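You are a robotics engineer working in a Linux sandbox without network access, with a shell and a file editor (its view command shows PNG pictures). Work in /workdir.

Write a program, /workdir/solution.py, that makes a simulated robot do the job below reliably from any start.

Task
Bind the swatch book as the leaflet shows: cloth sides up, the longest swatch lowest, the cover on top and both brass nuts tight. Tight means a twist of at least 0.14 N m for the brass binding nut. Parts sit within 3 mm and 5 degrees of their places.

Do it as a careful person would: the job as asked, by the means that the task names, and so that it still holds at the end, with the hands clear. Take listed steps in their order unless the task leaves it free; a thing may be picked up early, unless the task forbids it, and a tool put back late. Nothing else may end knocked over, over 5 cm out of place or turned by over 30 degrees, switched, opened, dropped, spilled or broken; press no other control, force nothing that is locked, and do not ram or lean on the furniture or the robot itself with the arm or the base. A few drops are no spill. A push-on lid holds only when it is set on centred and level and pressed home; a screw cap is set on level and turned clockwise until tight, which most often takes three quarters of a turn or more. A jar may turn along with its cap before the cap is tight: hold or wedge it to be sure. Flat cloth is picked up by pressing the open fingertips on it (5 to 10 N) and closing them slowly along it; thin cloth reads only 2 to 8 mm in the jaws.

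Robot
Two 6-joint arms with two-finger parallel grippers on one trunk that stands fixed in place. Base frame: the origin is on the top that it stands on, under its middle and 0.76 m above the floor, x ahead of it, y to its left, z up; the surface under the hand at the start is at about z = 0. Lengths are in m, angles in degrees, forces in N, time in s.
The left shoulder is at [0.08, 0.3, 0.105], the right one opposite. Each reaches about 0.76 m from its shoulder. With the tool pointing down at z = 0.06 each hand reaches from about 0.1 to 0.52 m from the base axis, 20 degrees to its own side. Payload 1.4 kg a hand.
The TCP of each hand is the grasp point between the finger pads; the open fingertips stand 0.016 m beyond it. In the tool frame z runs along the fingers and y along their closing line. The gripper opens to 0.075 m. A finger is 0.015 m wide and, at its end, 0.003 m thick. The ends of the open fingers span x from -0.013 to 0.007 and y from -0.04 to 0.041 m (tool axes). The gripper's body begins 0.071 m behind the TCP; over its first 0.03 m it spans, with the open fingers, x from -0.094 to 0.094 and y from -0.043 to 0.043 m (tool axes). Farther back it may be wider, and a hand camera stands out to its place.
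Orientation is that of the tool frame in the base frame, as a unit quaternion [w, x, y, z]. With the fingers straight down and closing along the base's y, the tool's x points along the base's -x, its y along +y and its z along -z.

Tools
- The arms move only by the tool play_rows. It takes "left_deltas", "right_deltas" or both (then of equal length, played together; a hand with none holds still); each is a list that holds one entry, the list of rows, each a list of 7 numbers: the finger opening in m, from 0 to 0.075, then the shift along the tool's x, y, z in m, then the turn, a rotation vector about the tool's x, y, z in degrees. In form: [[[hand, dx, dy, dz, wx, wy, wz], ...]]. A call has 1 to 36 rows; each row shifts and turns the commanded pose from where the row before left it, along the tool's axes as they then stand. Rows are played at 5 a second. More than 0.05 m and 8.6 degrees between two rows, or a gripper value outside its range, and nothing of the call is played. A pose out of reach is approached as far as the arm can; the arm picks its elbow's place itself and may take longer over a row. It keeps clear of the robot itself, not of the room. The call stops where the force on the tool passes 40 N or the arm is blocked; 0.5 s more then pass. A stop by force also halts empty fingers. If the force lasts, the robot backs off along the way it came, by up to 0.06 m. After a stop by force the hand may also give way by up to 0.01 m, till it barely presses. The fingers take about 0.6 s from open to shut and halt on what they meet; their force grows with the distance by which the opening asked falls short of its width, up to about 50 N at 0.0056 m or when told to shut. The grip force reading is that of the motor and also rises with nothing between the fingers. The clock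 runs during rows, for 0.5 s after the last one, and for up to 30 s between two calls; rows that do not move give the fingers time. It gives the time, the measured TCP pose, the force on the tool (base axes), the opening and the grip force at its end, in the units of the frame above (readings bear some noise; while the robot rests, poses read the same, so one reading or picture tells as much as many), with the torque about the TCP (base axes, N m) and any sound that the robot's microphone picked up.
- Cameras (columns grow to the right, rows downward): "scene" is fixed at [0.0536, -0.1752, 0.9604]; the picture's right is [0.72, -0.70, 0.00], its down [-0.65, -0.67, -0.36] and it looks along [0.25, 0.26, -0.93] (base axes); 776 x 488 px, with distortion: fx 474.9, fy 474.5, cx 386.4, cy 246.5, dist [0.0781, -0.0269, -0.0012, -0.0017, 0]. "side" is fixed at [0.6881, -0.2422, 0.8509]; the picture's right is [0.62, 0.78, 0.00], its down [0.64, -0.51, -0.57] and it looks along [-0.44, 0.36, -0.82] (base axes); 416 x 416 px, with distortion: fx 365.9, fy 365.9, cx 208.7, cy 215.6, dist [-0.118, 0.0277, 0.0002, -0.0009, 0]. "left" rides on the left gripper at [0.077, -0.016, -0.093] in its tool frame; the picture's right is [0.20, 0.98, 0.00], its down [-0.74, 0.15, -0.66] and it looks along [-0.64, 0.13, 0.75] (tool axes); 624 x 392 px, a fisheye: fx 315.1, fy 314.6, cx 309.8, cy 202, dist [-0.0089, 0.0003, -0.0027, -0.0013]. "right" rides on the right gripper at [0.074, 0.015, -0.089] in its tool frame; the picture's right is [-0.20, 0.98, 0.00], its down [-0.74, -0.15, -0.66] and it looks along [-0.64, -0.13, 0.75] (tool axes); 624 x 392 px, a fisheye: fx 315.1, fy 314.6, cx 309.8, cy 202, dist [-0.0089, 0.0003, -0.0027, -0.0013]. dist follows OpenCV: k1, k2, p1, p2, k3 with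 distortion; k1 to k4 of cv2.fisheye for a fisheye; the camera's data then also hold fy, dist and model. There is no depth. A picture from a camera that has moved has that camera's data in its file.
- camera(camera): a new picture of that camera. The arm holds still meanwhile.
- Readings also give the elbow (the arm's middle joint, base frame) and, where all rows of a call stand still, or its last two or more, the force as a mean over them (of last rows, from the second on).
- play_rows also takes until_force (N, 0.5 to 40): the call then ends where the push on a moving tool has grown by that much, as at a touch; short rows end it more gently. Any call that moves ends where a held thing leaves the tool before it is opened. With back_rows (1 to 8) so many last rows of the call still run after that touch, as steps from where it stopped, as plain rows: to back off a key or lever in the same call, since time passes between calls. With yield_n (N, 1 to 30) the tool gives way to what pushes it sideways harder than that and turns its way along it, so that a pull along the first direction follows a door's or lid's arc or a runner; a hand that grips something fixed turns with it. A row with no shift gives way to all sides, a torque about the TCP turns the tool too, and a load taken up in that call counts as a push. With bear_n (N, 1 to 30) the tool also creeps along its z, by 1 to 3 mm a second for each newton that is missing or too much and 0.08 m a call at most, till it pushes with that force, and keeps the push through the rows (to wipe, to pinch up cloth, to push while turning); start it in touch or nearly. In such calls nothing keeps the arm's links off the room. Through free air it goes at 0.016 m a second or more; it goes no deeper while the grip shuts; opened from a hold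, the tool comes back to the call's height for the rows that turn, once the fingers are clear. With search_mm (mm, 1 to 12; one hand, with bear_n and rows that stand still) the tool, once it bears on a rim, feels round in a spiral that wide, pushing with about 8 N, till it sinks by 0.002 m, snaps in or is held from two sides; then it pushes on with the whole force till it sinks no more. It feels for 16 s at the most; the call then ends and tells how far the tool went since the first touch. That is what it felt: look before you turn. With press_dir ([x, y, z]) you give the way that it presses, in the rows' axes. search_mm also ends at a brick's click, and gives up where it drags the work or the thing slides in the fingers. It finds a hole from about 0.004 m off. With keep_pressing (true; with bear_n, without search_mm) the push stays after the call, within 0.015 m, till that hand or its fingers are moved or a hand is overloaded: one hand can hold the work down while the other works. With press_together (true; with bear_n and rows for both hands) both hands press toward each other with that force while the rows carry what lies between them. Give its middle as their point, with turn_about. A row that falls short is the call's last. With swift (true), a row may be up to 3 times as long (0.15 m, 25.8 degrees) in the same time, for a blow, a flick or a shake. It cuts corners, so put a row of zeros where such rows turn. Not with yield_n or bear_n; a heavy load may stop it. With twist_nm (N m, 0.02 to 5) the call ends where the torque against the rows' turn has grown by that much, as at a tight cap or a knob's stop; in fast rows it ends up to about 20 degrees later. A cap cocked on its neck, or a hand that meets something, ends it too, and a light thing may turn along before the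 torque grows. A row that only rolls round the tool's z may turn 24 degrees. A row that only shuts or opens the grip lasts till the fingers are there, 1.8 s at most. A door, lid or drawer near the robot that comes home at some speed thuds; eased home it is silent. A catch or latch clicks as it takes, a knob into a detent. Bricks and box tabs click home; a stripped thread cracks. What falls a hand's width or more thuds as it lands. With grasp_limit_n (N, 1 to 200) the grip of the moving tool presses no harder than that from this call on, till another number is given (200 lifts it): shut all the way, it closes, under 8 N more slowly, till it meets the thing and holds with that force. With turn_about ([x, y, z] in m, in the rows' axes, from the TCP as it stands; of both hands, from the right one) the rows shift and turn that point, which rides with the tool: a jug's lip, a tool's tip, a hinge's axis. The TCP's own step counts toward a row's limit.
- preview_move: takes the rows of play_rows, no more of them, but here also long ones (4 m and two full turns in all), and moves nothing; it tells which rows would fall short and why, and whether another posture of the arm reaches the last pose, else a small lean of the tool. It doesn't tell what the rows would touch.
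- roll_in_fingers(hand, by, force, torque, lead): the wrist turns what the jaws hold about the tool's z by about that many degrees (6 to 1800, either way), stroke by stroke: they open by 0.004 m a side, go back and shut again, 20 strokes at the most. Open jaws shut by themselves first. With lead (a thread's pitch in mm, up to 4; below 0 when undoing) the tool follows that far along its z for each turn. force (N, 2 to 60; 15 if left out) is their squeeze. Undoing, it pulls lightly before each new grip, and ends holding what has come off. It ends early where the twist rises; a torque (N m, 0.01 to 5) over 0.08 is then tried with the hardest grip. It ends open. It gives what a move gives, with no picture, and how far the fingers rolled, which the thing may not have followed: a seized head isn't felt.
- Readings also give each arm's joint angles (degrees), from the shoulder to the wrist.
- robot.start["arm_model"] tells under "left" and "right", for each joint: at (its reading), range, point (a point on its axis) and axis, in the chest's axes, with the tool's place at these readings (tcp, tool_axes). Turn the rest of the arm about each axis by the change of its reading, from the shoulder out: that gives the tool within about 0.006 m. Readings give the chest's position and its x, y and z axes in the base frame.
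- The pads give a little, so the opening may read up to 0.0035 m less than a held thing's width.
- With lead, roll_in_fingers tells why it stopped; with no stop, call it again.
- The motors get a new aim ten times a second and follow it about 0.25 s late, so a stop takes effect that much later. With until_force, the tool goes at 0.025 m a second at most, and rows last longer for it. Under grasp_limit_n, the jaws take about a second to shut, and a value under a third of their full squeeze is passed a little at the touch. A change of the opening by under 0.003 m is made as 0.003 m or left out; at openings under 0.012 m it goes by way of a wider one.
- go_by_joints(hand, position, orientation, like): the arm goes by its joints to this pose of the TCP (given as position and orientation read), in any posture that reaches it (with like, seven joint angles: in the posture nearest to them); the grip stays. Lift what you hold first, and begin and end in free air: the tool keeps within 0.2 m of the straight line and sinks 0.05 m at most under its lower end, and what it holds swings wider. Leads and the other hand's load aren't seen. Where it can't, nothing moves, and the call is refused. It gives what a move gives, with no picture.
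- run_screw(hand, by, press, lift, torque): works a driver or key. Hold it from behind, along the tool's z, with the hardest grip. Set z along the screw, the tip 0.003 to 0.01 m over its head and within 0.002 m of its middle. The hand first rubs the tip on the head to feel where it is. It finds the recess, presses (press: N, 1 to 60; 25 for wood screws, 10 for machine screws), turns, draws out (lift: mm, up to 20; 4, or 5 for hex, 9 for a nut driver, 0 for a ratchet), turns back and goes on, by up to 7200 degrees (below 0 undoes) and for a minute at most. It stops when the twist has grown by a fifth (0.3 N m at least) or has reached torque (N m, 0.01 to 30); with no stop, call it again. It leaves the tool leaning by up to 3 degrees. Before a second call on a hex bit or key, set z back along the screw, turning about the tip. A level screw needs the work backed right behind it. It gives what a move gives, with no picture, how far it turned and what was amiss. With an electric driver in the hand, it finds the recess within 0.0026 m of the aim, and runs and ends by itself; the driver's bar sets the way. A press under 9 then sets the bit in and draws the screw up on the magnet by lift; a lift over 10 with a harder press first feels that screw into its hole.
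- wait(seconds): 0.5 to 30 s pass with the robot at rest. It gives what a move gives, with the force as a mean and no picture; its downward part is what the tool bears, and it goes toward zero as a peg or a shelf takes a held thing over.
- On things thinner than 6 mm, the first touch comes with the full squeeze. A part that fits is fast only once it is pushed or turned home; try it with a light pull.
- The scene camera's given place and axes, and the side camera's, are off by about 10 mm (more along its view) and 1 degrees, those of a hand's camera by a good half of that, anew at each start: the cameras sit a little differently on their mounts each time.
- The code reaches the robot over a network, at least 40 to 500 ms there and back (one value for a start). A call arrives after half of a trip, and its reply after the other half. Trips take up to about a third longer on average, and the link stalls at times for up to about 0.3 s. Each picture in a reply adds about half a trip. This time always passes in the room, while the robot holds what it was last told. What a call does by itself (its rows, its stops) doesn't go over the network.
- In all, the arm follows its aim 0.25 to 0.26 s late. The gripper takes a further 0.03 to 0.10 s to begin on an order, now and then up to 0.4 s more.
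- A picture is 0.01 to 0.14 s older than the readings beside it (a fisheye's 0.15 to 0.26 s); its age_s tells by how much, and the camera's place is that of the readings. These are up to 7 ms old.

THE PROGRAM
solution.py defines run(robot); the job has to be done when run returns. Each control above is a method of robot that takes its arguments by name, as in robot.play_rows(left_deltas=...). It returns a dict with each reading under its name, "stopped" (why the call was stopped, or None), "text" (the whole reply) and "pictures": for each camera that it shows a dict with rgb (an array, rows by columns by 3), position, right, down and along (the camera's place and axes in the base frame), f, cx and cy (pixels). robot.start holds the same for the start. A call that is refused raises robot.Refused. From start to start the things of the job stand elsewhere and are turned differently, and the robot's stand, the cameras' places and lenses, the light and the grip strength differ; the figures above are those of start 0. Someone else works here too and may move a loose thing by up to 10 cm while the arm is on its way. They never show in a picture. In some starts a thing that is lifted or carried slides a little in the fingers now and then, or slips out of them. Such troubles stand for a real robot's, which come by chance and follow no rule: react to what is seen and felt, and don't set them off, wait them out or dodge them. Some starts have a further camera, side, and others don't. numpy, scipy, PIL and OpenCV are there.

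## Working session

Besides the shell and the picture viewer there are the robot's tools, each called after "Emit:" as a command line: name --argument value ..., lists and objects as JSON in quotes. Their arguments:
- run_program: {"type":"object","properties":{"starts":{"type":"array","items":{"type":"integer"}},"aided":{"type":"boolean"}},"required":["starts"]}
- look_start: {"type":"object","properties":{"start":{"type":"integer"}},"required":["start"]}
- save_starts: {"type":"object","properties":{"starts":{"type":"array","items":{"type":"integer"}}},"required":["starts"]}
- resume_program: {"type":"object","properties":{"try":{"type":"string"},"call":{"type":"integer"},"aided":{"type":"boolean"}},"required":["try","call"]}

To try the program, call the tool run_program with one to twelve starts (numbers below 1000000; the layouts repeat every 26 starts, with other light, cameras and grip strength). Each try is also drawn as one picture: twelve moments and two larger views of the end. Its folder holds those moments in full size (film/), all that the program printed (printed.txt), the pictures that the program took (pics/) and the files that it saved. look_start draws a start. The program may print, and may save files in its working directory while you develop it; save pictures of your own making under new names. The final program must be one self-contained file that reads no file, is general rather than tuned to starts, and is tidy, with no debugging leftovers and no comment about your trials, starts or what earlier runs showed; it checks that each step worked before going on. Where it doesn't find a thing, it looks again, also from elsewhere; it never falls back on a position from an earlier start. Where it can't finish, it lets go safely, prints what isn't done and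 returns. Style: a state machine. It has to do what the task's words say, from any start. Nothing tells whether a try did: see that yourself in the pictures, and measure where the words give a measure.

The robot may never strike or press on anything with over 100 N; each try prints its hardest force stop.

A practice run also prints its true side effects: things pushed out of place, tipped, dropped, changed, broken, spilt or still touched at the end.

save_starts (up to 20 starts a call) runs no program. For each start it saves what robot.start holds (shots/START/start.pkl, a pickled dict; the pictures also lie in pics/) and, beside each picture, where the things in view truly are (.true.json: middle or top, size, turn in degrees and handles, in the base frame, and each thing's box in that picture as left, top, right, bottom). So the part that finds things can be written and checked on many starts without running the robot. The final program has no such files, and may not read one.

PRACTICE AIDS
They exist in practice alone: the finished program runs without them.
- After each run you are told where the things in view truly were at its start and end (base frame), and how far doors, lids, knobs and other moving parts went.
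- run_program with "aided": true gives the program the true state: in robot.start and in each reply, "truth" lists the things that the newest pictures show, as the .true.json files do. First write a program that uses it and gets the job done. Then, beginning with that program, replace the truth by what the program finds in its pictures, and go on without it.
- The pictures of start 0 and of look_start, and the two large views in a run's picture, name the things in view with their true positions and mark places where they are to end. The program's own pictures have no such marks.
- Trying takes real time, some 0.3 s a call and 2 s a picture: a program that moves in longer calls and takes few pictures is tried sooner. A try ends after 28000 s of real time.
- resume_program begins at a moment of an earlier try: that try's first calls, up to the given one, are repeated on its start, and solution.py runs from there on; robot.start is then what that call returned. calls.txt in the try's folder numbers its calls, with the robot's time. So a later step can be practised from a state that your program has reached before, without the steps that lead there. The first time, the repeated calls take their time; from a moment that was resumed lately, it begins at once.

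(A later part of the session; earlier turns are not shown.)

View /workdir/v/a.png

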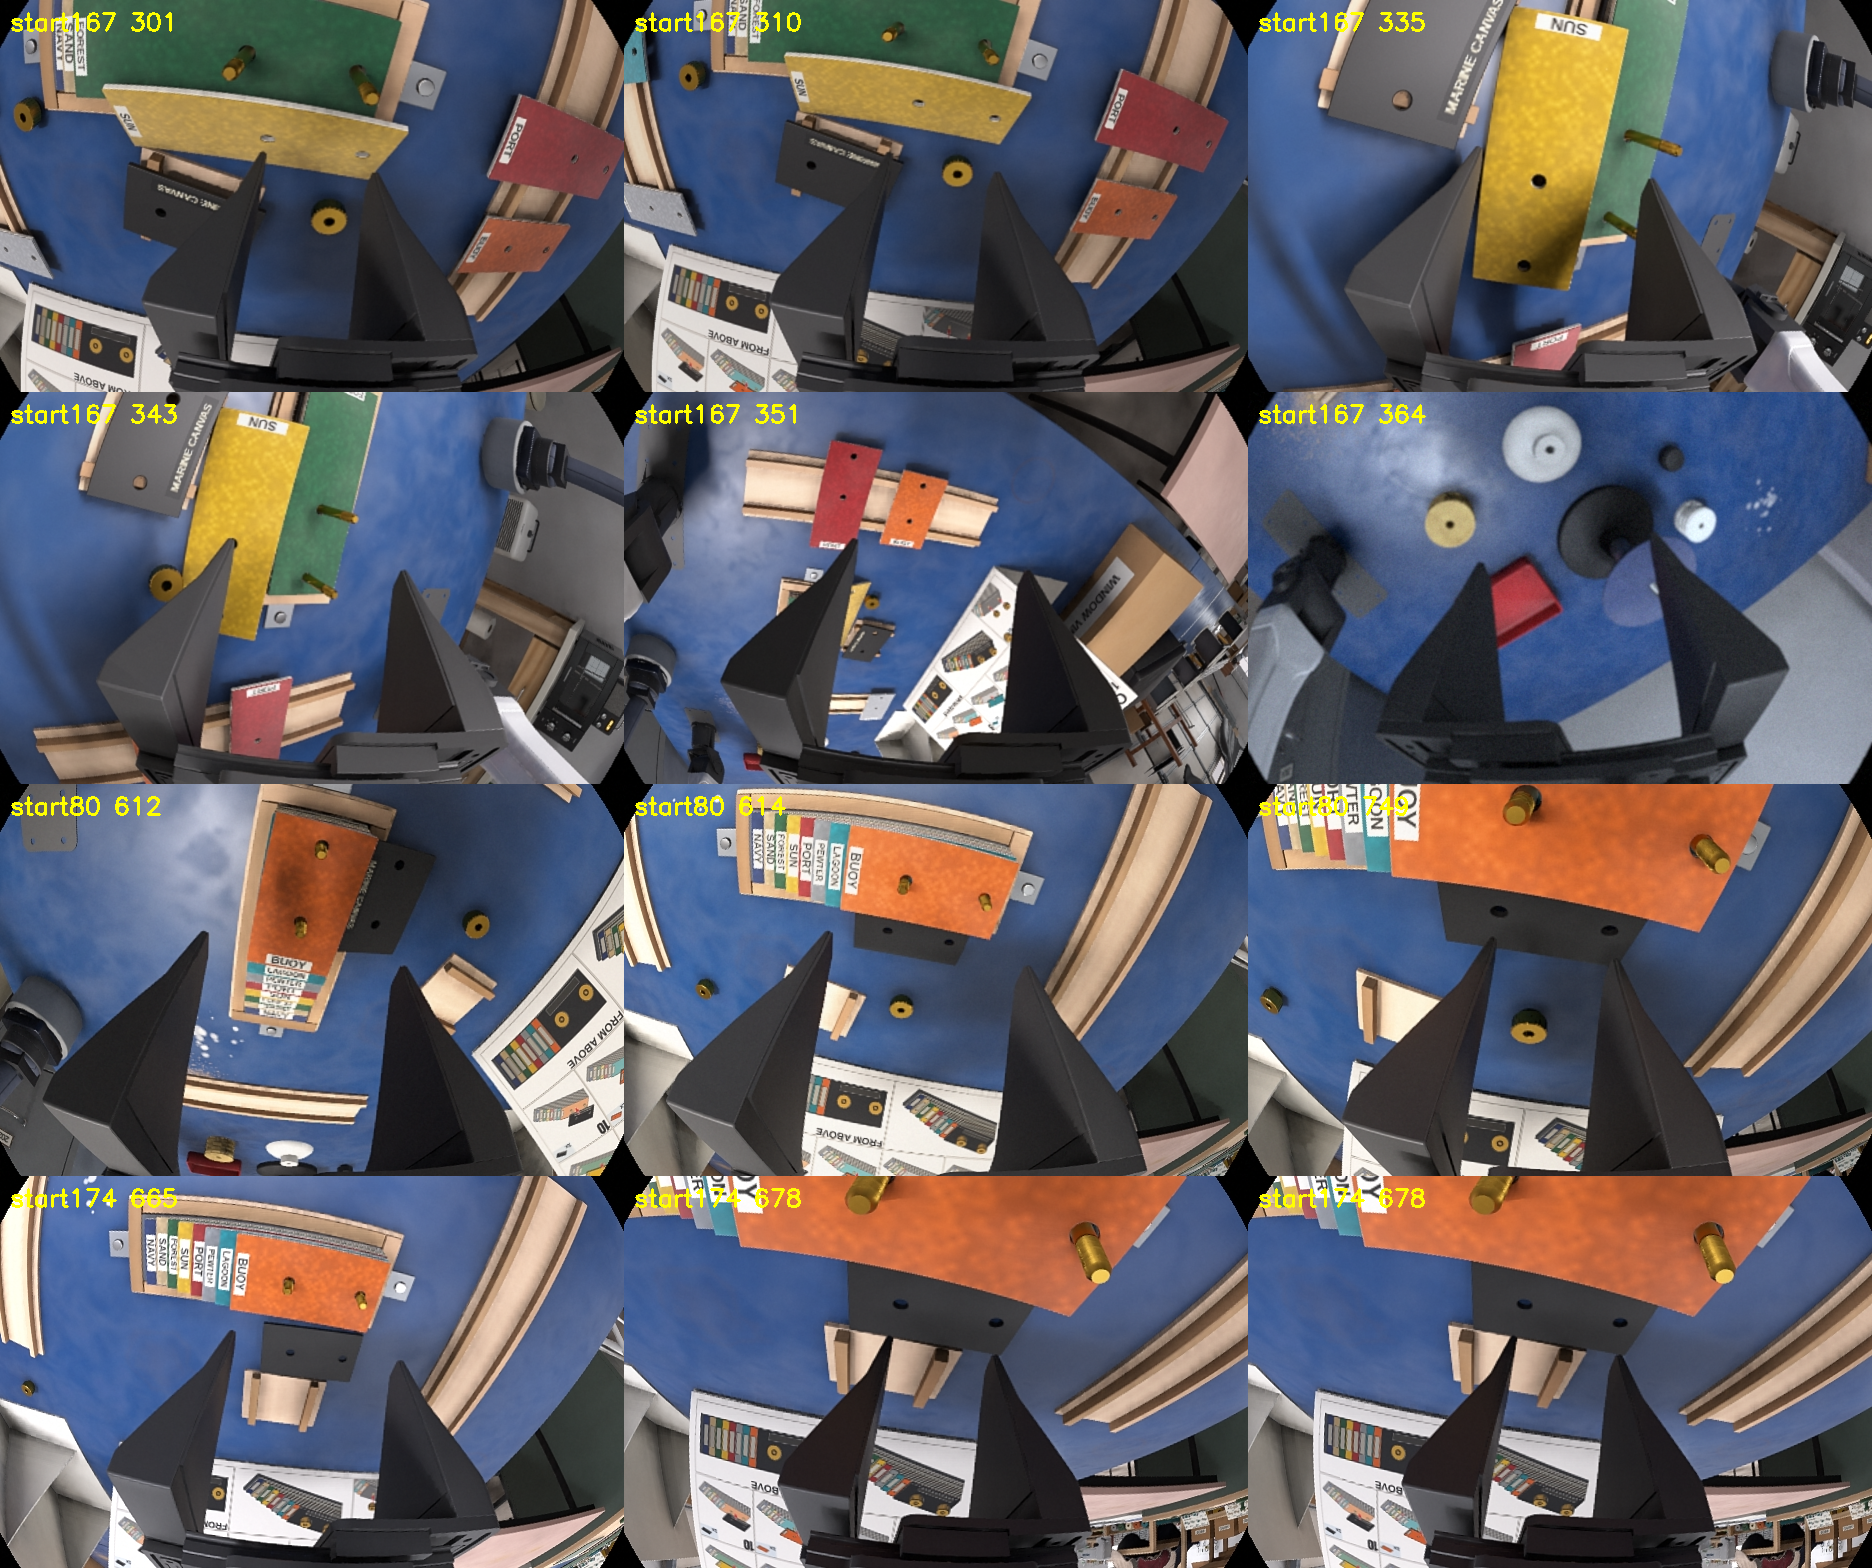

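```bash
cd /workdir && cp -r src dev/src_043 && wc -l src/*.py && cat src/f_binder.py
```

```text
  231 src/a_head.py
  161 src/b_picture.py
  211 src/c_find.py
  380 src/d_arm.py
  185 src/e_parts.py
  697 src/f_binder.py
 1865 total
# --------------------------------------------------------------------------------------------
# The job, as a state machine: each state does one step, checks it and returns the next state
# --------------------------------------------------------------------------------------------

VIEWPOINTS = {"left": np.radians([(68, 8, 67, 85, 90, -25), (55, -10, 85, 85, 90, -40), (20, -20, 95, 85, 90, -70),
                                  (-12, -20, 95, 85, 90, -100), (-40, -15, 90, 85, 90, -110),
                                  (-5, -20, 95, 85, 90, -10), (15, -20, 95, 85, 90, 90)]),
              "right": np.radians([(-55, -10, 85, 85, 90, 40), (-25, -20, 95, 85, 90, -90),
                                   (-10, -20, 95, 85, 90, 80)])}
VIEWPOINT_CHANGE = np.radians((-8, 5, -5, 0, 0, 7))
NUDGES = np.array([(0, 0), (0, 0), (-2.5, 0), (2.5, 0), (0, -2.5), (0, 2.5), (0, -5), (0, 5)]) * MM
WIGGLE = np.vstack([arc((0, 0, -5.5 * MM), 2.5 * MM, 10)[:, :3], (0, 0, -6.5 * MM)])
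MOST_SETBACKS, MOST_STEPS = 8, 150


class Binder:
    def __init__(self, robot):
        self.robot = robot
        self.troubles = Setback, robot.Refused, np.linalg.LinAlgError
        self.arms = {side: Arm(robot, side) for side in ("left", "right")}
        self.arm = self.arms["left"]
        self.todo = [Plate(layer) for layer in range(len(LENGTHS))] + [Nut(post) for post in (0, 1)]
        self.done = []
        self.spots, self.rests, self.failed = [], [], set()
        self.posts_sight = self.plan = self.held = self.first_held = self.nut = None
        self.surveys = self.steps = self.setbacks = self.presses = self.turns = self.twists = 0
        self.at_book = False

    def run(self):
        state = self.prepare
        while self.todo and self.setbacks <= MOST_SETBACKS and self.steps <= MOST_STEPS:
            self.steps += 1
            try:
                state = state()
            except self.troubles as trouble:
                print(f"Setback with {self.part.name}: {trouble}")
                self.setbacks += 1
                self.failed |= {self.plan} - {None}
                state = self.recover
        self.finish()

    @property
    def part(self):
        return self.todo[0]

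    @property
    def handle(self):
        """What the fingers close on."""
        return Web if self.plan and self.plan.by_web else self.part

    @property
    def layers(self):
        return min(len(self.done), len(LENGTHS))

    def book(self, arm=None):
        """Where the book is, as this arm knows it: it has some play in the jig, so its posts tell best."""
        jig = (arm or self.arm).jig
        if self.posts_sight is None:
            return jig
        seer, joints, tips = self.posts_sight
        return jig @ levelled(inverse(seer.jig) @ seer.eye_at(joints) @ tips, 0)

    # Looking

    def other(self, arm):
        return next(other for other in self.arms.values() if other is not arm)

    def use(self, arm):
        """Make this the working arm, with the other one out of the way."""
        self.other(arm).park()
        self.arm = arm

    def pictures_all_round(self):
        change = VIEWPOINT_CHANGE * (0, 1, -1)[self.surveys % 3]
        self.surveys += 1
        for side, postures in VIEWPOINTS.items():
            self.use(self.arms[side])
            yield from map(self.arm.look_from, postures + change)
        self.arm.park()
        for camera in {"scene", "side"} & set(self.robot.start["pictures"]):
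            yield Picture(self.robot.camera(camera=camera)["pictures"][camera])

    def is_bound(self, spot, eye):
        """Whether a sight is that of the book itself: if so, the line of sight passes close by its place there."""
        yaw, margin = yaw_of(spot.frame) - yaw_of(self.book()), 8 * MM + 0.025 * spot.distance
        if spot.length == 0:
            places = [self.book() @ part.seat for part in self.done[len(LENGTHS):]]
        elif spot.distance < NEAR and spot.mismatch(self.part) < 6 * MM and np.cos(yaw) > -0.98:
            places, margin = [self.book() @ shift(z=stack_top(self.layers + 0.5))], 6 * MM
        elif abs(np.sin(yaw)) < 0.2:
            places = [self.book() @ shift(x, 0, stack_top(self.layers)) for x in np.arange(-0.03, 0.13, 0.01)]
        else:
            places = []
        ray = unit((spot.frame - eye)[:3, 3])
        return any(np.linalg.norm(np.cross(ray, (place - eye)[:3, 3])) < margin
                   and (spot.distance > NEAR or spot.frame[2, 3] < place[2, 3] + 25 * MM) for place in places)

    def planes(self, eye, height):
        """Where to search: at this height, and after a setback also on the book and, from near by, leaning on it."""
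        top = stack_top(self.layers) + self.part.height
        yield shift(z=height)
        if self.setbacks:
            yield shift(z=top)
        if self.setbacks and np.linalg.norm((self.book() - eye)[:3, 3]) < NEAR:
            for yaw, slope in product((0, np.pi), self.part.slopes):
                yield self.book() @ turn(z=yaw) @ shift(0, WIDTH / 2, top) @ turn(x=-slope * DEG)

    def notice(self, picture, finders, height=0.012):
        """Note the loose parts in a picture; nearer sights overrule farther ones."""
        seen, planes = [], self.planes(picture.eye, height)
        sights = chain(*(find(picture, plane) for find, plane in product(finders, planes)))
        for spot in sorted(sights, key=attrgetter("score"), reverse=True):
            if spot.frame[0, 3] > LEAFLET_FOOT + 0.035 or self.is_bound(spot, picture.eye):
                continue
            same = [old for old in self.spots if (old.length == 0) == (spot.length == 0)
                    and apart(old.frame, spot.frame) < 0.015 + 0.04 * max(old.distance, spot.distance)]
            if not any(old in seen or (np.isnan(old.length), old.distance) < (np.isnan(spot.length), spot.distance)
                       for old in same):
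                self.spots = [old for old in self.spots if old not in same] + [spot]
                seen.append(spot)
        return seen

    def forget(self, frame):
        self.spots = [spot for spot in self.spots
                      if apart(spot.frame, frame) > 0.03 or (spot.length == 0) != (self.part.length == 0)]

    def see_book(self, picture, parts, lenient=False):
        """Calibrate on the jig, then measure the posts of the book that bears these parts; tell whether they show."""
        arm, camera, layers = self.arm, inverse(picture.eye), min(len(parts), len(LENGTHS))
        hiding = [] if self.held is None else [carry(inverse(arm.mount) @ self.held, self.part.body)]
        bound = [carry(camera @ self.book() @ part.seat, part.body) for part in parts]
        doubt = spread(DEG, DEG, 4 * MM, 3 * MM)
        fit = picture.fit(jig_outline, camera @ arm.jig, doubt, 6, picture.without(*hiding, *bound))
        if fit.share() > 0.65 and fit.count() > 30:
            arm.learn(picture, fit)
        outline = partial(posts_outline, layers, range(len(parts) - layers, len(HOLES)))
        guess, mask = inverse(picture.eye) @ self.book(), picture.without(*hiding, *bound[layers:])
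        starts = guess, picture.best_shift(outline, guess, LEVEL, 4 * MM, 0.5 * MM, mask)
        fit = picture.best_fit(outline, guess, spread(0.1 * DEG, DEG, 2 * MM, 0.2 * MM), 3, starts, mask)
        posts = [f"post {post}" for post in self.part.posts]
        least_share, counted = (0.5, max) if lenient else (0.65, min)
        shows = fit.share(*posts) > least_share and counted(map(fit.count, posts)) > 14
        if shows:
            self.posts_sight = arm, picture.joints, fit.in_camera @ shift(z=POST_TOP)
        return shows

    def measure_held(self, picture):
        """Measure how the part lies in the fingers, for it may have slid or swung; tell whether it shows."""
        arm, part = self.arm, self.part
        mask = picture.clear if isinstance(part, Plate) else picture.lens
        guess, pads = inverse(arm.mount) @ self.held, inverse(self.held) @ PADS
        lever = adjoint(pads)
        doubt = lever @ np.diag(np.square([1.5 * DEG, 20 * DEG, 1.5 * DEG, 15 * MM, 1.5 * MM, 15 * MM])) @ lever.T
        swung = [guess @ pads @ turn(y=swing * DEG) @ inverse(pads) for swing in (0, -7, 7, -15, 15, -25, 25)]
        starts = [picture.best_shift(part.outline, start, pads[:3, [0, 2]].T, 12 * MM, MM, mask) for start in swung]
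        fit = max((picture.fit(part.outline, guess, doubt, 4, mask, start) for start in [guess] + starts),
                  key=lambda fit: fit.score * (1 - 0.45 * angle_between(fit.in_camera, guess)))
        if part.shows(fit):
            expected = inverse(arm.mount) @ self.first_held
            slide = np.linalg.norm((fit.in_camera - expected)[:3, 3])
            mostly_down = spread(1, 1, 0.5 * MM + 0.1 * slide, 0.5 * MM + slide)
            self.held = arm.mount @ fit.drawn_to(expected, mostly_down, part.size_doubt)
        return part.shows(fit)

    def see_held(self):
        picture = self.arm.look()
        if not (self.is_holding() and self.measure_held(picture)):
            raise Setback("it is not in the fingers as it should be")
        return picture

    def see_nut(self, height_doubt):
        """Measure the nut on its post; tell whether it is there."""
        picture, part = self.arm.look(), self.part
        to_go = max(0.0, THREAD_TURNS - self.turns) * THREAD_PITCH
        expected = inverse(picture.eye) @ self.book() @ part.seat @ shift(z=to_go)
        starts = [expected @ shift(z=height) for height in np.arange(-4, 9, 2) * MM]
        starts += [picture.best_shift(part.outline, start, LEVEL, 6 * MM, MM, picture.lens) for start in starts[::2]]
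        doubt = spread(DEG, 0.1 * DEG, 2 * MM, 2 * MM)
        fits = [picture.fit(part.outline, start, doubt, 5, picture.lens) for start in starts]
        fit = max(fits, key=attrgetter("score"))
        nut = picture.eye @ fit.drawn_to(expected, spread(1, 1, 1.2 * MM, height_doubt), part.size_doubt)
        self.nut = levelled(nut, nut[2, 3])
        return part.shows(fit) and apart(nut, self.book() @ part.seat) < 8 * MM

    def is_holding(self):
        return self.arm.jaws == 0 and abs(self.arm.opening - self.handle.width) < 5 * MM

    # Planning

    def room(self, apart_from=None):
        """The room between what is known to stand on the bench, save the part at this frame."""
        points = [carry(self.arm.jig @ shift(JIG_MIDDLE), patch((-0.125, 0.125), 0.043)), *self.rests,
                  patch((-0.06, 0.06), 0.06), patch((LEAFLET_FOOT + 0.01, LEAFLET_FOOT + 0.02), 0.6)]
        points += [arm.points[0] + patch((-0.06, 0.04), 0.1) for arm in self.arms.values()]
        points += [spot.footprint() for spot in self.spots
                   if apart_from is None or apart(spot.frame, apart_from) > 10 * MM]
        return Room(np.vstack(points), self.book() @ shift(z=stack_top(self.layers)))

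    def is_clear(self, arm, *goals):
        """Whether the robot itself, with the other arm parked, lets the hand go to these poses and a little beyond."""
        other, outward = self.other(arm), arm.outward(goals[-1])
        beyond = shift(*4 * MM * unit(outward) * np.sign(np.linalg.norm(outward) - 0.25))
        away = [] if other.is_parked else other.sketch(other.FOLDED, other.parked)
        there = arm.sketch(*(arm.posture(beyond @ goal)[0] for goal in goals), short_rows=18)
        rows = {f"{other.side}_deltas": [away + [[other.jaws] + [0] * 6] * len(there)],
                f"{arm.side}_deltas": [[[arm.jaws] + [0] * 6] * len(away) + there]}
        return "would meet" not in self.robot.preview_move(**rows)["text"]

    def entry(self, arm, held, margin):
        """Where the part is when it just touches the tips of its posts; None if the arm cannot work there."""
        part = self.part
        seat = self.book(arm) @ part.seat
        off_middle = abs(inverse(held)[0, 3] - part.middle)
        if not arm.jig_sights or tilt_of(held @ DOWNWARD) > 26 * DEG or off_middle > 22 * MM:
            return None
        if isinstance(part, Nut) and len(sweep(arm, seat, inverse(part.turning_grip))) < 20:
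            return None
        for yaw in sweep(arm, seat, held)[:-8] if isinstance(part, Nut) else [yaw_of(seat)]:
            entry = flat(*seat[:2, 3], POST_TOP + part.height, yaw)
            stations = levelled(entry, seat[2, 3]), shift(z=0.03) @ entry
            if arm.reaches(*(station @ inverse(held) for station in stations), margin=margin):
                return entry
        return None

    def plans(self, frame, room, kept=None):
        """All ways to take the part from this place, the best first. A cost of 1 is a degree of lean."""
        plans, failed_here = [], [old for old in self.failed if apart(old.frame, frame) < 0.02]
        for (turned, grip, cost), arm in product(self.part.grips(frame, room), self.arms.values()):
            plan = Plan(arm, turned, grip)
            cost += 2.5 * arm.overreach(plan.tool) / MM + 0.25 * stretch(arm, plan.tool) / MM
            cost += 3 * (arm is not self.arm) + 30 * (kept is not None and not plan.is_like(kept))
            cost += 55 * max(0, sum(map(plan.is_like, self.failed)) - 1)
            cost += 50 * sum(old.by_web == plan.by_web for old in failed_here)
            plans.append((cost + 50, replace(plan, direct=False)))
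            if not plan.by_web:
                plans.append((cost + 0.25 * stretch(arm, arm.jig @ self.part.seat @ grip) / MM, plan))
        return [plan for _, plan in sorted(plans, key=itemgetter(0))]

    def works(self, plan):
        arm, tool = plan.arm, plan.tool
        stations = plan.view(self.part), shift(z=0.035) @ tool, tool, shift(z=0.045) @ tool
        return (arm.reaches(*stations) and not (plan.direct and self.entry(arm, inverse(plan.grip), 4 * DEG) is None)
                and self.is_clear(arm, *stations))

    def free_places(self, room):
        """Where the part could lie on the bench, first with much room, near the jig and in line with it."""
        part, jig, places = self.part, self.arm.jig, []
        middles = np.array(list(product(np.arange(0.12, 0.47, 0.015), np.arange(-0.1, 0.4, 0.02), [0])))
        for yaw in np.arange(-165, 181, 15) * DEG:
            turned = flat(0, 0, part.height, yaw_of(jig) + yaw) @ shift(-part.middle)
            rooms = np.minimum(room.around(middles[:, None] + carry(turned, part.footprint)), 35 * MM)
            costs = 0.05 * np.linalg.norm(middles - jig[:3, 3], axis=1) + 0.005 * abs(yaw) - rooms
            places += [(costs[index], shift(*middles[index]) @ turned) for index in np.flatnonzero(rooms > 10 * MM)]
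        return [place for _, place in sorted(places, key=itemgetter(0))]

    def stopovers(self, arm, held, handy):
        """The free places where this arm can set the part down; from handy ones the next grip can bind it."""
        room = self.room()
< truncated lines 267-411 >
...ool)
            arm.glide(shift(z=-7 * MM) @ tool, step=2 * MM)
        else:
            arm.jaws = min(arm.jaws, WIDTH + 9 * MM) if self.setbacks else arm.jaws
            arm.glide(frame @ shift(z=0.012) @ self.plan.grip, tool, step=4 * MM)
            if (arm.tool - tool)[2, 3] > 9 * MM:
                raise Setback("a finger came down on something")
            arm.settle(tool, 1.2 * MM, 2)

    def grasp(self):
        arm, part, plan = self.arm, self.part, self.plan
        above, close = (arm.posture(shift(z=height) @ plan.tool)[0] for height in (0.035, 0.018))
        arm.jaws = self.handle.gap
        arm.travel(arm.curve(arm.joints, above) + [close], 2)
        frame = self.measure(arm.look(), plan.frame, spread(DEG, DEG, 4 * MM, 2 * MM))
        self.reach_for(frame)
        self.forget(frame)
        arm.set_jaws(0.0, grasp_limit_n=part.squeeze)
        if not self.is_holding():
            raise Setback("the fingers did not close on it")
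        held = inverse(arm.tool) @ frame
        self.held = self.first_held = held if plan.by_web else centred(held)
        arm.load = carry(self.held, part.body)
        if isinstance(part, Plate) and frame[2, 3] > REST_TOP and not self.over_jig(*carry(frame, part.body)):
            self.rests.append(carry(frame @ shift(part.middle), patch((-0.04, 0.04), 0.042)))
        arm.glide(shift(z=0.01) @ arm.tool, lifted(arm.tool), step=0.015)
        return self.line_up if plan.direct else self.set_down

    def set_down(self):
        """Put the part on a free place of the bench, or else back where it lay, to be taken anew."""
        arm, part = self.arm, self.part
        self.at_book = False
        self.measure_held(arm.look())
        held = upright(self.held, self.handle.lean - 4 * DEG)
        place = next(chain(self.stopovers(arm, held, True), self.stopovers(arm, held, False), [self.plan.frame]))
        arm.swing_to(shift(z=0.075) @ place @ inverse(held))
        self.measure_held(arm.look())
        self.lower_and_let_go(place, place[2, 3] - part.height)
        arm.rise(0.02)
        self.notice(arm.look(), [part.find])
        if all(spot.mismatch(part) > 6 * MM or apart(spot.frame, place) > 0.03 for spot in self.spots):
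            self.spots.append(Spot(part.length, place, 0.2))
        return self.choose

    def lower_and_let_go(self, place, floor):
        """Lower the part onto its place, or as near as the fingertips allow above this height."""
        arm = self.arm
        tool = place @ inverse(upright(self.held, self.handle.lean))
        tool = shift(z=max(0.0, floor - fingertip_height(tool))) @ tool
        arm.glide(blend(tool, arm.tool, 0.25), step=6 * MM, hold=0)
        arm.glide(tool, step=3 * MM)
        arm.set_jaws(min(self.handle.width + 12 * MM, self.handle.gap))
        self.held = None

    # States: binding it

    def line_up(self):
        """Carry the part to beside its posts, where the camera sees past it, and measure both."""
        arm, part = self.arm, self.part
        picture = self.see_held()
        entry = self.over_posts((0, 0)) @ self.held
        mask = picture.without(carry(inverse(arm.mount) @ self.held, part.body))
        around = np.array([(-5, 0), (5, 0), (0, -5), (0, 5)]) * MM
        posts = np.array([(HOLES[post] + x, y, POST_TOP - depth)
                          for post, (x, y), depth in product(part.posts, around, (10 * MM, 0))])

        def worth(offset):
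            eye = beside(offset) @ arm.mount
            in_view = picture.sample(mask, picture.project(carry(inverse(eye) @ self.book(), posts)), cv2.INTER_NEAREST)
            slant = apart(eye, entry) / (eye[2, 3] - POST_TOP)
            return in_view.mean() - 3 * np.hypot(*offset) - 0.2 * slant

        def beside(offset, height=22 * MM):
            return entry @ shift(*offset, height) @ inverse(self.held)

        def way_in(offset):
            """In line with the way on to the posts, so that the joints' play is the same in both places."""
            return beside(1.3 * offset, 36 * MM), beside(offset, 29 * MM), beside(offset)

        offsets = map(np.array, product(np.arange(-0.075, 0.031, 0.015), np.arange(-0.08, 0.081, 0.01)))
        ways = (way for way in map(way_in, sorted(offsets, key=worth, reverse=True)) if arm.reaches(*way))
        for looks, (first, *rest) in enumerate(islice(ways, 0, 9, 4)):
            arm.swing_to(first)
            self.at_book = True
            arm.glide(*rest, step=8 * MM, hold=2)
            if self.see_book(self.see_held(), self.done, lenient=looks > 0):
                return self.thread
        raise Setback("its posts are not to be seen")

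    def over_posts(self, nudge):
        """The tool's pose at which the part, nudged sideways, just touches the tips of its posts."""
        entry = self.entry(self.arm, self.held, 1.5 * DEG)
        if entry is None:
            raise Setback("it has slid too far in the fingers")
        return entry @ shift(*nudge) @ inverse(self.held)

    def is_threaded(self):
        self.see_held()
        part, frame = self.part, self.arm.tool @ self.held
        bores = carry(frame, [(x, 0, -part.height) for x in part.bores])
        return bores[:, 2].max() < POST_TOP - part.sink and apart(frame, self.book() @ part.seat) < 5 * MM

    def thread(self):
        """Lower the part over the tips of its posts, wiggling it if need be, until they have entered it."""
        arm = self.arm
        for nudge in NUDGES:
            tool = self.over_posts(nudge)
            arm.glide(shift(z=20 * MM) @ tool, shift(z=10 * MM) @ tool, shift(z=4 * MM) @ tool, step=8 * MM)
            self.see_book(self.see_held(), self.done)
            tool = self.over_posts(nudge)
            arm.settle(shift(z=3 * MM) @ tool)
            for points in ([WIGGLE[-1]], WIGGLE):
                arm.glide(*(shift(*point) @ tool for point in points), step=1.7 * MM, hold=2)
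                if self.is_threaded():
                    return self.lay_down if isinstance(self.part, Plate) else self.start_nut
            arm.glide(shift(z=12 * MM) @ arm.tool, step=4 * MM)
        raise Setback("it does not go onto the posts")

    def lay_down(self):
        self.lower_and_let_go(self.book() @ self.part.seat, stack_top(self.layers) + 0.5 * MM)
        return self.inspect

    def pictures_of_book(self):
        """Draw the open hand back, and take pictures of the plate's place: along the book, then across it."""
        arm, part = self.arm, self.part
        crosswise = [pinch(part.middle, 0, *np.radians(angles)) for angles in product((-90, 90), (0, -15, 15))]
        along, *across = (view_of(arm, part, self.book() @ part.seat, grip) for grip in [self.plan.grip] + crosswise)
        arm.jaws = part.gap
        for view in chain([along], islice(filter(arm.reaches, across), 1)):
            arm.glide(shift(z=max(0.0, view[2, 3] - arm.tool[2, 3])) @ arm.tool, view, hold=2)
            yield arm.look()

    def lies_flat(self, picture):
        """Whether the plate shows at its place, with its cloth ending where it should; a press adds to the proof."""
        part, guess = self.part, inverse(picture.eye) @ self.book() @ self.part.seat
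        starts = [guess] + [picture.best_shift(part.outline, guess @ turn(z=yaw * DEG), LEVEL, 1.5 * MM, 0.5 * MM)
                            for yaw in (0, -1.5, 1.5)]
        fit = picture.best_fit(part.outline, guess, spread(0.3 * DEG, 1.2 * DEG, 0.8 * MM, 0.4 * MM), 3, starts)
        error = inverse(guess) @ fit.in_camera
        rise = np.abs(carry(error, part.body) - part.body)[:, 2].max()
        face = Face(picture, fit.in_camera)
        return (np.hypot(*error[:2, 3]) < 3 * MM and rise < 2.5 * MM and fit.share("near", "far") > 0.4
                and abs(face.cloth_end(19, 24) - SPINE - part.length) < (2.6 + 0.7 * self.presses) * MM
                and fit.share("hole 0", "hole 1") > 0.35 - 0.1 * self.presses and face.sides_agree())

    def inspect(self):
        part, pictures = self.part, []
        for picture in self.pictures_of_book():
            self.see_book(picture, self.done + [part])
            if self.lies_flat(picture):
                return self.tick_off()
            pictures.append(picture)
        loose = chain(*(self.notice(picture, [find_plates], stack_top(self.layers) + 5 * MM) for picture in pictures))
        if self.presses >= 2 or any(spot.mismatch(part) < 6 * MM for spot in loose):
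            self.at_book = False
            raise Setback("it is not in its place")
        return self.press

    def press(self):
        """Push a plate that hangs on the posts down, with a fingertip on either side of them."""
        arm = self.arm
        self.presses += 1
        tool = self.book() @ self.part.seat @ shift(-self.part.middle, 0, 0) @ self.plan.grip
        tool = shift(z=self.part.seat[2, 3] + MM - fingertip_height(tool)) @ tool
        arm.jaws = 32 * MM
        arm.glide(shift(z=POST_TOP - self.part.seat[2, 3] + 15 * MM) @ tool)
        arm.follow(arm.straight(tool, step=4 * MM), until_force=12)
        arm.glide(shift(z=POST_TOP - self.part.seat[2, 3] + 15 * MM) @ tool)
        return self.inspect

    def tick_off(self):
        self.done.append(self.todo.pop(0))
        self.steps = self.setbacks = self.presses = self.turns = self.twists = 0
        self.at_book, self.plan, self.failed = False, None, set()
        return self.choose

    # States: screwing a nut on

    def turn_nut(self, step, **options):
        """Shut the fingers on the nut and turn it clockwise as far as the wrist goes."""
        arm, held = self.arm, inverse(self.arm.tool) @ self.nut
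        held[1, 3] = 0
        yaws = sweep(arm, self.nut, held)
        room = wrapped(yaw_of(self.nut) - yaws.mean()) + np.ptp(yaws) / 2 if len(yaws) else 0
        if room < 20 * DEG:
            raise Setback("the arm cannot turn it")
        angles = np.linspace(0, room, int(np.ceil(room / step)) + 1)[1:]
        tools = [self.nut @ flat(0, 0, -0.5 * MM - THREAD_PITCH * angle / (2 * np.pi), -angle) @ inverse(held)
                 for angle in angles]
        arm.jaws, roll = 0.0, arm.joints[-1]
        arm.follow(arm.straight(*tools, angle=step + DEG), 1, **options)
        self.turns += abs(arm.joints[-1] - roll) / (2 * np.pi)
        self.nut = arm.tool @ held
        if not self.is_holding():
            raise Setback("the fingers did not close on it")

    def start_nut(self):
        nut, self.held, self.turns = self.arm.tool @ self.held, None, 0
        self.nut = levelled(nut, nut[2, 3])
        self.turn_nut(8 * DEG, grasp_limit_n=30)
        return self.wind_back

    def wind_back(self):
        """Let go of the nut and turn the wrist back round it."""
        arm, part = self.arm, self.part
        if arm.stopped:
            arm.let_go(part.turning_gap)
        nut = levelled(self.nut, max(self.nut[2, 3], part.seat[2, 3]))
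        grip, yaws = part.turning_grip, part.stroke(arm, nut)
        first = yaws.mean() + wrapped(yaw_of(arm.tool @ inverse(grip)) - yaws.mean())
        steps = np.linspace(first, yaws[0], int(abs(yaws[0] - first) / (18 * DEG)) + 2)
        path = arm.straight(*(flat(*nut[:3, 3], yaw) @ grip for yaw in steps), angle=19 * DEG)
        arm.jaws = part.turning_gap
        if not arm.follow(path, 2, swift=True):
            raise Setback("the open fingers were stopped beside it")
        arm.retrim(path[-1])
        if not self.see_nut(1.2 * MM):
            raise Setback("it is not on its post")
        self.nut = flat(*self.nut[:3, 3], yaw_of(arm.tool @ inverse(grip)))
        return self.run_down if self.turns < THREAD_TURNS - 1 else self.tighten

    def run_down(self):
        """A quick stroke, with a grip so light that it slips rather than forces the thread."""
        self.turn_nut(16 * DEG, grasp_limit_n=self.part.light_squeeze, swift=True)
        return self.wind_back

    def tighten(self):
        """Slow strokes with a firm grip, until two in a row have ended because the twist rose enough."""
        arm, part = self.arm, self.part
        if self.turns > 2.5 * THREAD_TURNS:
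            self.turns = THREAD_TURNS - 2
            raise Setback("it does not get tight")
        twist_nm = part.ample_twist if self.turns < 1.6 * THREAD_TURNS else part.least_twist
        self.turn_nut(6 * DEG, grasp_limit_n=part.squeeze, twist_nm=twist_nm)
        self.twists = self.twists + 1 if "torque" in (arm.reply["stopped"] or "") else 0
        return self.check_nut if self.twists >= 2 else self.wind_back

    def check_nut(self):
        """A tight nut must also be down on the cover."""
        arm, part = self.arm, self.part
        arm.let_go(part.turning_gap)
        if not self.see_nut(10 * MM) or self.nut[2, 3] > part.seat[2, 3] + 3.5 * MM:
            raise Setback("it is stiff, but not down on the cover")
        arm.rise()
        return self.tick_off()

    def revisit_nut(self):
        """Look whether the nut has stayed on its post, and if so bring the fingers round it again."""
        arm, part = self.arm, self.part
        grip, yaws = part.turning_grip, part.stroke(arm, self.book() @ part.seat)
        arm.jaws = part.turning_gap
        for yaw in yaws[0], yaws[len(yaws) // 2]:
            arm.swing_to(shift(z=0.04) @ flat(*(self.book() @ part.seat)[:3, 3], yaw) @ grip)
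            if self.see_nut(10 * MM):
                tool = flat(*self.nut[:3, 3], yaw) @ grip
                arm.glide(shift(z=0.015) @ tool, tool, step=5 * MM)
                return self.wind_back
        self.at_book = False
        return self.recover

    # States: ending

    def recover(self):
        """Get the hand free, and find out where the part is now."""
        arm = self.arm
        if self.held is not None and self.is_holding():
            arm.rise()
            return self.set_down
        self.held = None
        arm.let_go(self.handle.gap)
        arm.rise()
        if self.arms["right"].first_jig is None:
            return self.locate_jig
        if self.at_book:
            return self.inspect if isinstance(self.part, Plate) else self.revisit_nut
        if not any(spot.distance < NEAR and spot.mismatch(self.part) < 6 * MM for spot in self.spots):
            self.notice(arm.look(), [self.part.find])
        return self.choose

    def finish(self):
        """Put down what the hand still holds, get both hands clear, and tell how far the job is."""
        arm, steps = self.arm, []
        if self.todo:
            steps += [arm.rise, self.set_down] if self.held is not None and self.is_holding() else []
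            steps += [partial(arm.let_go, self.handle.gap), arm.rise]
        for step in steps + [arm.park, self.other(arm).park]:
            try:
                step()
            except self.troubles as trouble:
                print(f"While clearing the hands: {trouble}")
        print("Not done: " + ", ".join(part.name for part in self.todo) if self.todo else "The book is bound.")


def run(robot):
    Binder(robot).run()
```

```bash
cd /workdir && sed -n 262,416p src/f_binder.py
```

```text
                onward = [plan for plan in self.plans(place, room) if plan.direct][:20]
                if (not handy or any(map(self.works, onward))) and self.is_clear(arm, *stations):
                    yield place

    def plan_for(self, frame, kept=None):
        """The best plan that works; at a pinch, one that only gets the part to another place."""
        detours = []
        for plan in self.plans(frame, self.room(frame), kept):
            if (plan.direct or not any(map(plan.is_like, detours))) and self.works(plan):
                if plan.direct or next(self.stopovers(plan.arm, inverse(plan.grip), True), None) is not None:
                    return plan
                detours.append(plan)
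        if not detours:
            self.forget(frame)
            raise Setback("no arm can take it from where it lies")
        return detours[0]

    # States: getting ready

    def prepare(self):
        for arm in self.arms.values():
            if not arm.learn_mount(arm.picture_from(self.robot.start["pictures"][arm.side])):
                arm.swing(arm.FOLDED)
                arm.learn_mount(arm.look())
        return self.locate_jig

    def locate_jig(self):
        left, right = self.arms.values()
        for picture in chain([Picture(self.robot.start["pictures"]["scene"])], self.pictures_all_round()):
            if fit := find_jig(picture):
                self.calibrate_on_jig(left, levelled(picture.eye @ fit.in_camera, 0))
                if left.jig_sights:
                    self.calibrate_on_jig(right, left.jig)
                    return self.survey
        raise Setback("the jig is not to be seen")

    def calibrate_on_jig(self, arm, guess):
        """Look at the jig from three sides."""
        self.use(arm)
        if not arm.jig_sights:
            arm.first_jig = guess
        for yaw in (0, 35, -35, 180, 145, 215):
            middle = arm.jig @ flat(JIG_MIDDLE, 0, 0, yaw * DEG) @ DOWNWARD
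            views = [lifted(middle @ turn(y=pitch * DEG) @ shift(0.08, 0, -0.11)) for pitch in (0, -12, -24, 12)]
            postures = [arm.posture(view) for view in views if arm.jig_sights < 3 and arm.reaches(view)]
            if postures:
                picture = arm.look_from(max(postures, key=lambda posture: min(posture[1], 8 * DEG))[0])
                if fit := find_jig(picture):
                    arm.learn(picture, fit)

    def survey(self):
        """Look all round: at first for the whole kit, later only for the part that is missing."""
        self.spots = [replace(spot, distance=FAR) for spot in self.spots if self.setbacks <= MOST_SETBACKS / 2]
        from_scratch = not self.spots
        for picture in self.pictures_all_round():
            self.notice(picture, (find_plates, find_nuts))
            found = any(spot.mismatch(self.part) < 6 * MM for spot in self.spots)
            if found and (not from_scratch or sum(np.isfinite(spot.length) for spot in self.spots) >= len(self.todo)):
                break
        if all(spot.mismatch(self.part) == np.inf for spot in self.spots):
            raise Setback("it is not to be seen")
        return self.choose

    # States: fetching a part

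    def over_jig(self, *points):
        """Whether any of these points lies over the jig."""
        return (np.abs(carry(inverse(self.arm.jig @ shift(JIG_MIDDLE)), points)[:, :2]) < JIG_HALF).all(1).any()

    def doubt(self, spot):
        """How little a sight looks like the part; from afar, the jig's corners can pass for a plate."""
        may_be_jig = spot.distance > NEAR and self.over_jig(spot.frame[:3, 3])
        return spot.mismatch(self.part) + 0.01 * spot.distance + 8 * MM * may_be_jig

    def choose(self):
        spot = min(self.spots, key=self.doubt, default=None)
        if spot is None or spot.mismatch(self.part) == np.inf:
            return self.survey
        height_tells = spot.distance < NEAR or spot.frame[2, 3] > 0.045
        self.plan = self.plan_for(spot.frame if height_tells else levelled(spot.frame, self.part.levels[-1]))
        return self.approach

    def recognise(self, plan):
        """A near picture and a sight of the part in it, from the usual place or else from higher up and aside."""
        part, arm = self.part, plan.arm
        usual = plan.view(part)
        others = [usual @ shift(x, y, -0.03) for x, y in product((0.015, -0.015), (0.025, -0.025))]
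        for view in [usual] + sorted(filter(arm.reaches, others), key=arm.overreach)[:1]:
            arm.swing_to(view)
            picture = arm.look()
            self.forget(plan.frame)
            seen = self.notice(picture, [part.find], max(0.012, plan.frame[2, 3] - 0.004))
            if alike := [spot for spot in seen if spot.mismatch(part) < 6 * MM]:
                return picture, min(alike, key=lambda spot: apart(spot.frame, plan.frame))
        raise Setback("it is not where it was seen")

    def approach(self):
        """Look at the part from close by: it may be another one, or have been moved."""
        part, plan = self.part, self.plan
        self.use(plan.arm)
        plan.arm.jaws = part.gap
        picture, spot = self.recognise(plan)
        if apart(spot.frame, plan.frame) > 0.04:
            return self.choose
        spot.frame = self.measure(picture, spot.frame, ROUGHLY)
        if isinstance(part, Nut) and apart(spot.frame, self.book() @ part.seat) < NUT_RADIUS:
            self.forget(spot.frame)
            self.at_book = True
            raise Setback("it is on its post already")
        self.plan = self.plan_for(spot.frame, plan)
        return self.grasp if self.plan.is_like(plan) else self.approach

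    def measure(self, picture, frame, doubt):
        """The part's pose from a near picture; one that lies level also calibrates the arm."""
        part, camera = self.part, inverse(picture.eye)
        guess, highest = camera @ frame, carry(frame, part.body)[:, 2].max()
        picture.clear = picture.without(*(carry(camera @ self.book() @ bound.seat, bound.body)
                                          for bound in self.done if bound.seat[2, 3] > highest + 2 * MM))
        starts = guess, picture.best_shift(part.outline, guess, LEVEL, 8 * MM, MM)
        fit = picture.best_fit(part.outline, guess, doubt, 5, starts)
        if self.setbacks and isinstance(part, Plate):
            fit = picture.polished(fit, part.outline, shift(part.middle), PLATE_JOLTS)
        if not part.shows(fit):
            raise Setback("it is no longer under the hand")
        frame = picture.eye @ fit.in_camera
        level = min(part.levels, key=lambda level: abs(level - frame[2, 3]))
        may_lean = tilt_of(frame) > 7 * DEG or isinstance(part, Plate) and self.over_jig(*carry(frame, part.body))
        if self.arm.jig_sights and abs(level - frame[2, 3]) < part.level_doubt and not may_lean:
            if isinstance(part, Plate):
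                self.arm.learn(picture, fit, level)
            expected = inverse(picture.eye) @ levelled(frame, level)
            frame = picture.eye @ fit.drawn_to(expected, spread(1, 1, 1, MM), part.size_doubt)
            if abs(level - frame[2, 3]) < 3 * MM and (isinstance(part, Nut) or tilt_of(frame) < 3 * DEG):
                frame = levelled(frame, (level + frame[2, 3]) / 2)
        return frame

    def reach_for(self, frame):
        """Bring the open fingers round the part, or press their corners into its holes."""
        arm, tool = self.arm, frame @ self.plan.grip
        if self.plan.by_web:
            arm.glide(shift(z=5 * MM) @ tool, step=4 * MM)
            arm.settle(shift(z=4 * MM) @ tool)
            arm.glide(shift(z=-7 * MM) @ tool, step=2 * MM)
        else:
            arm.jaws = min(arm.jaws, WIDTH + 9 * MM) if self.setbacks else arm.jaws
            arm.glide(frame @ shift(z=0.012) @ self.plan.grip, tool, step=4 * MM)
            if (arm.tool - tool)[2, 3] > 9 * MM:
                raise Setback("a finger came down on something")
            arm.settle(tool, 1.2 * MM, 2)

    def grasp(self):
        arm, part, plan = self.arm, self.part, self.plan
        above, close = (arm.posture(shift(z=height) @ plan.tool)[0] for height in (0.035, 0.018))
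        arm.jaws = self.handle.gap
        arm.travel(arm.curve(arm.joints, above) + [close], 2)
```

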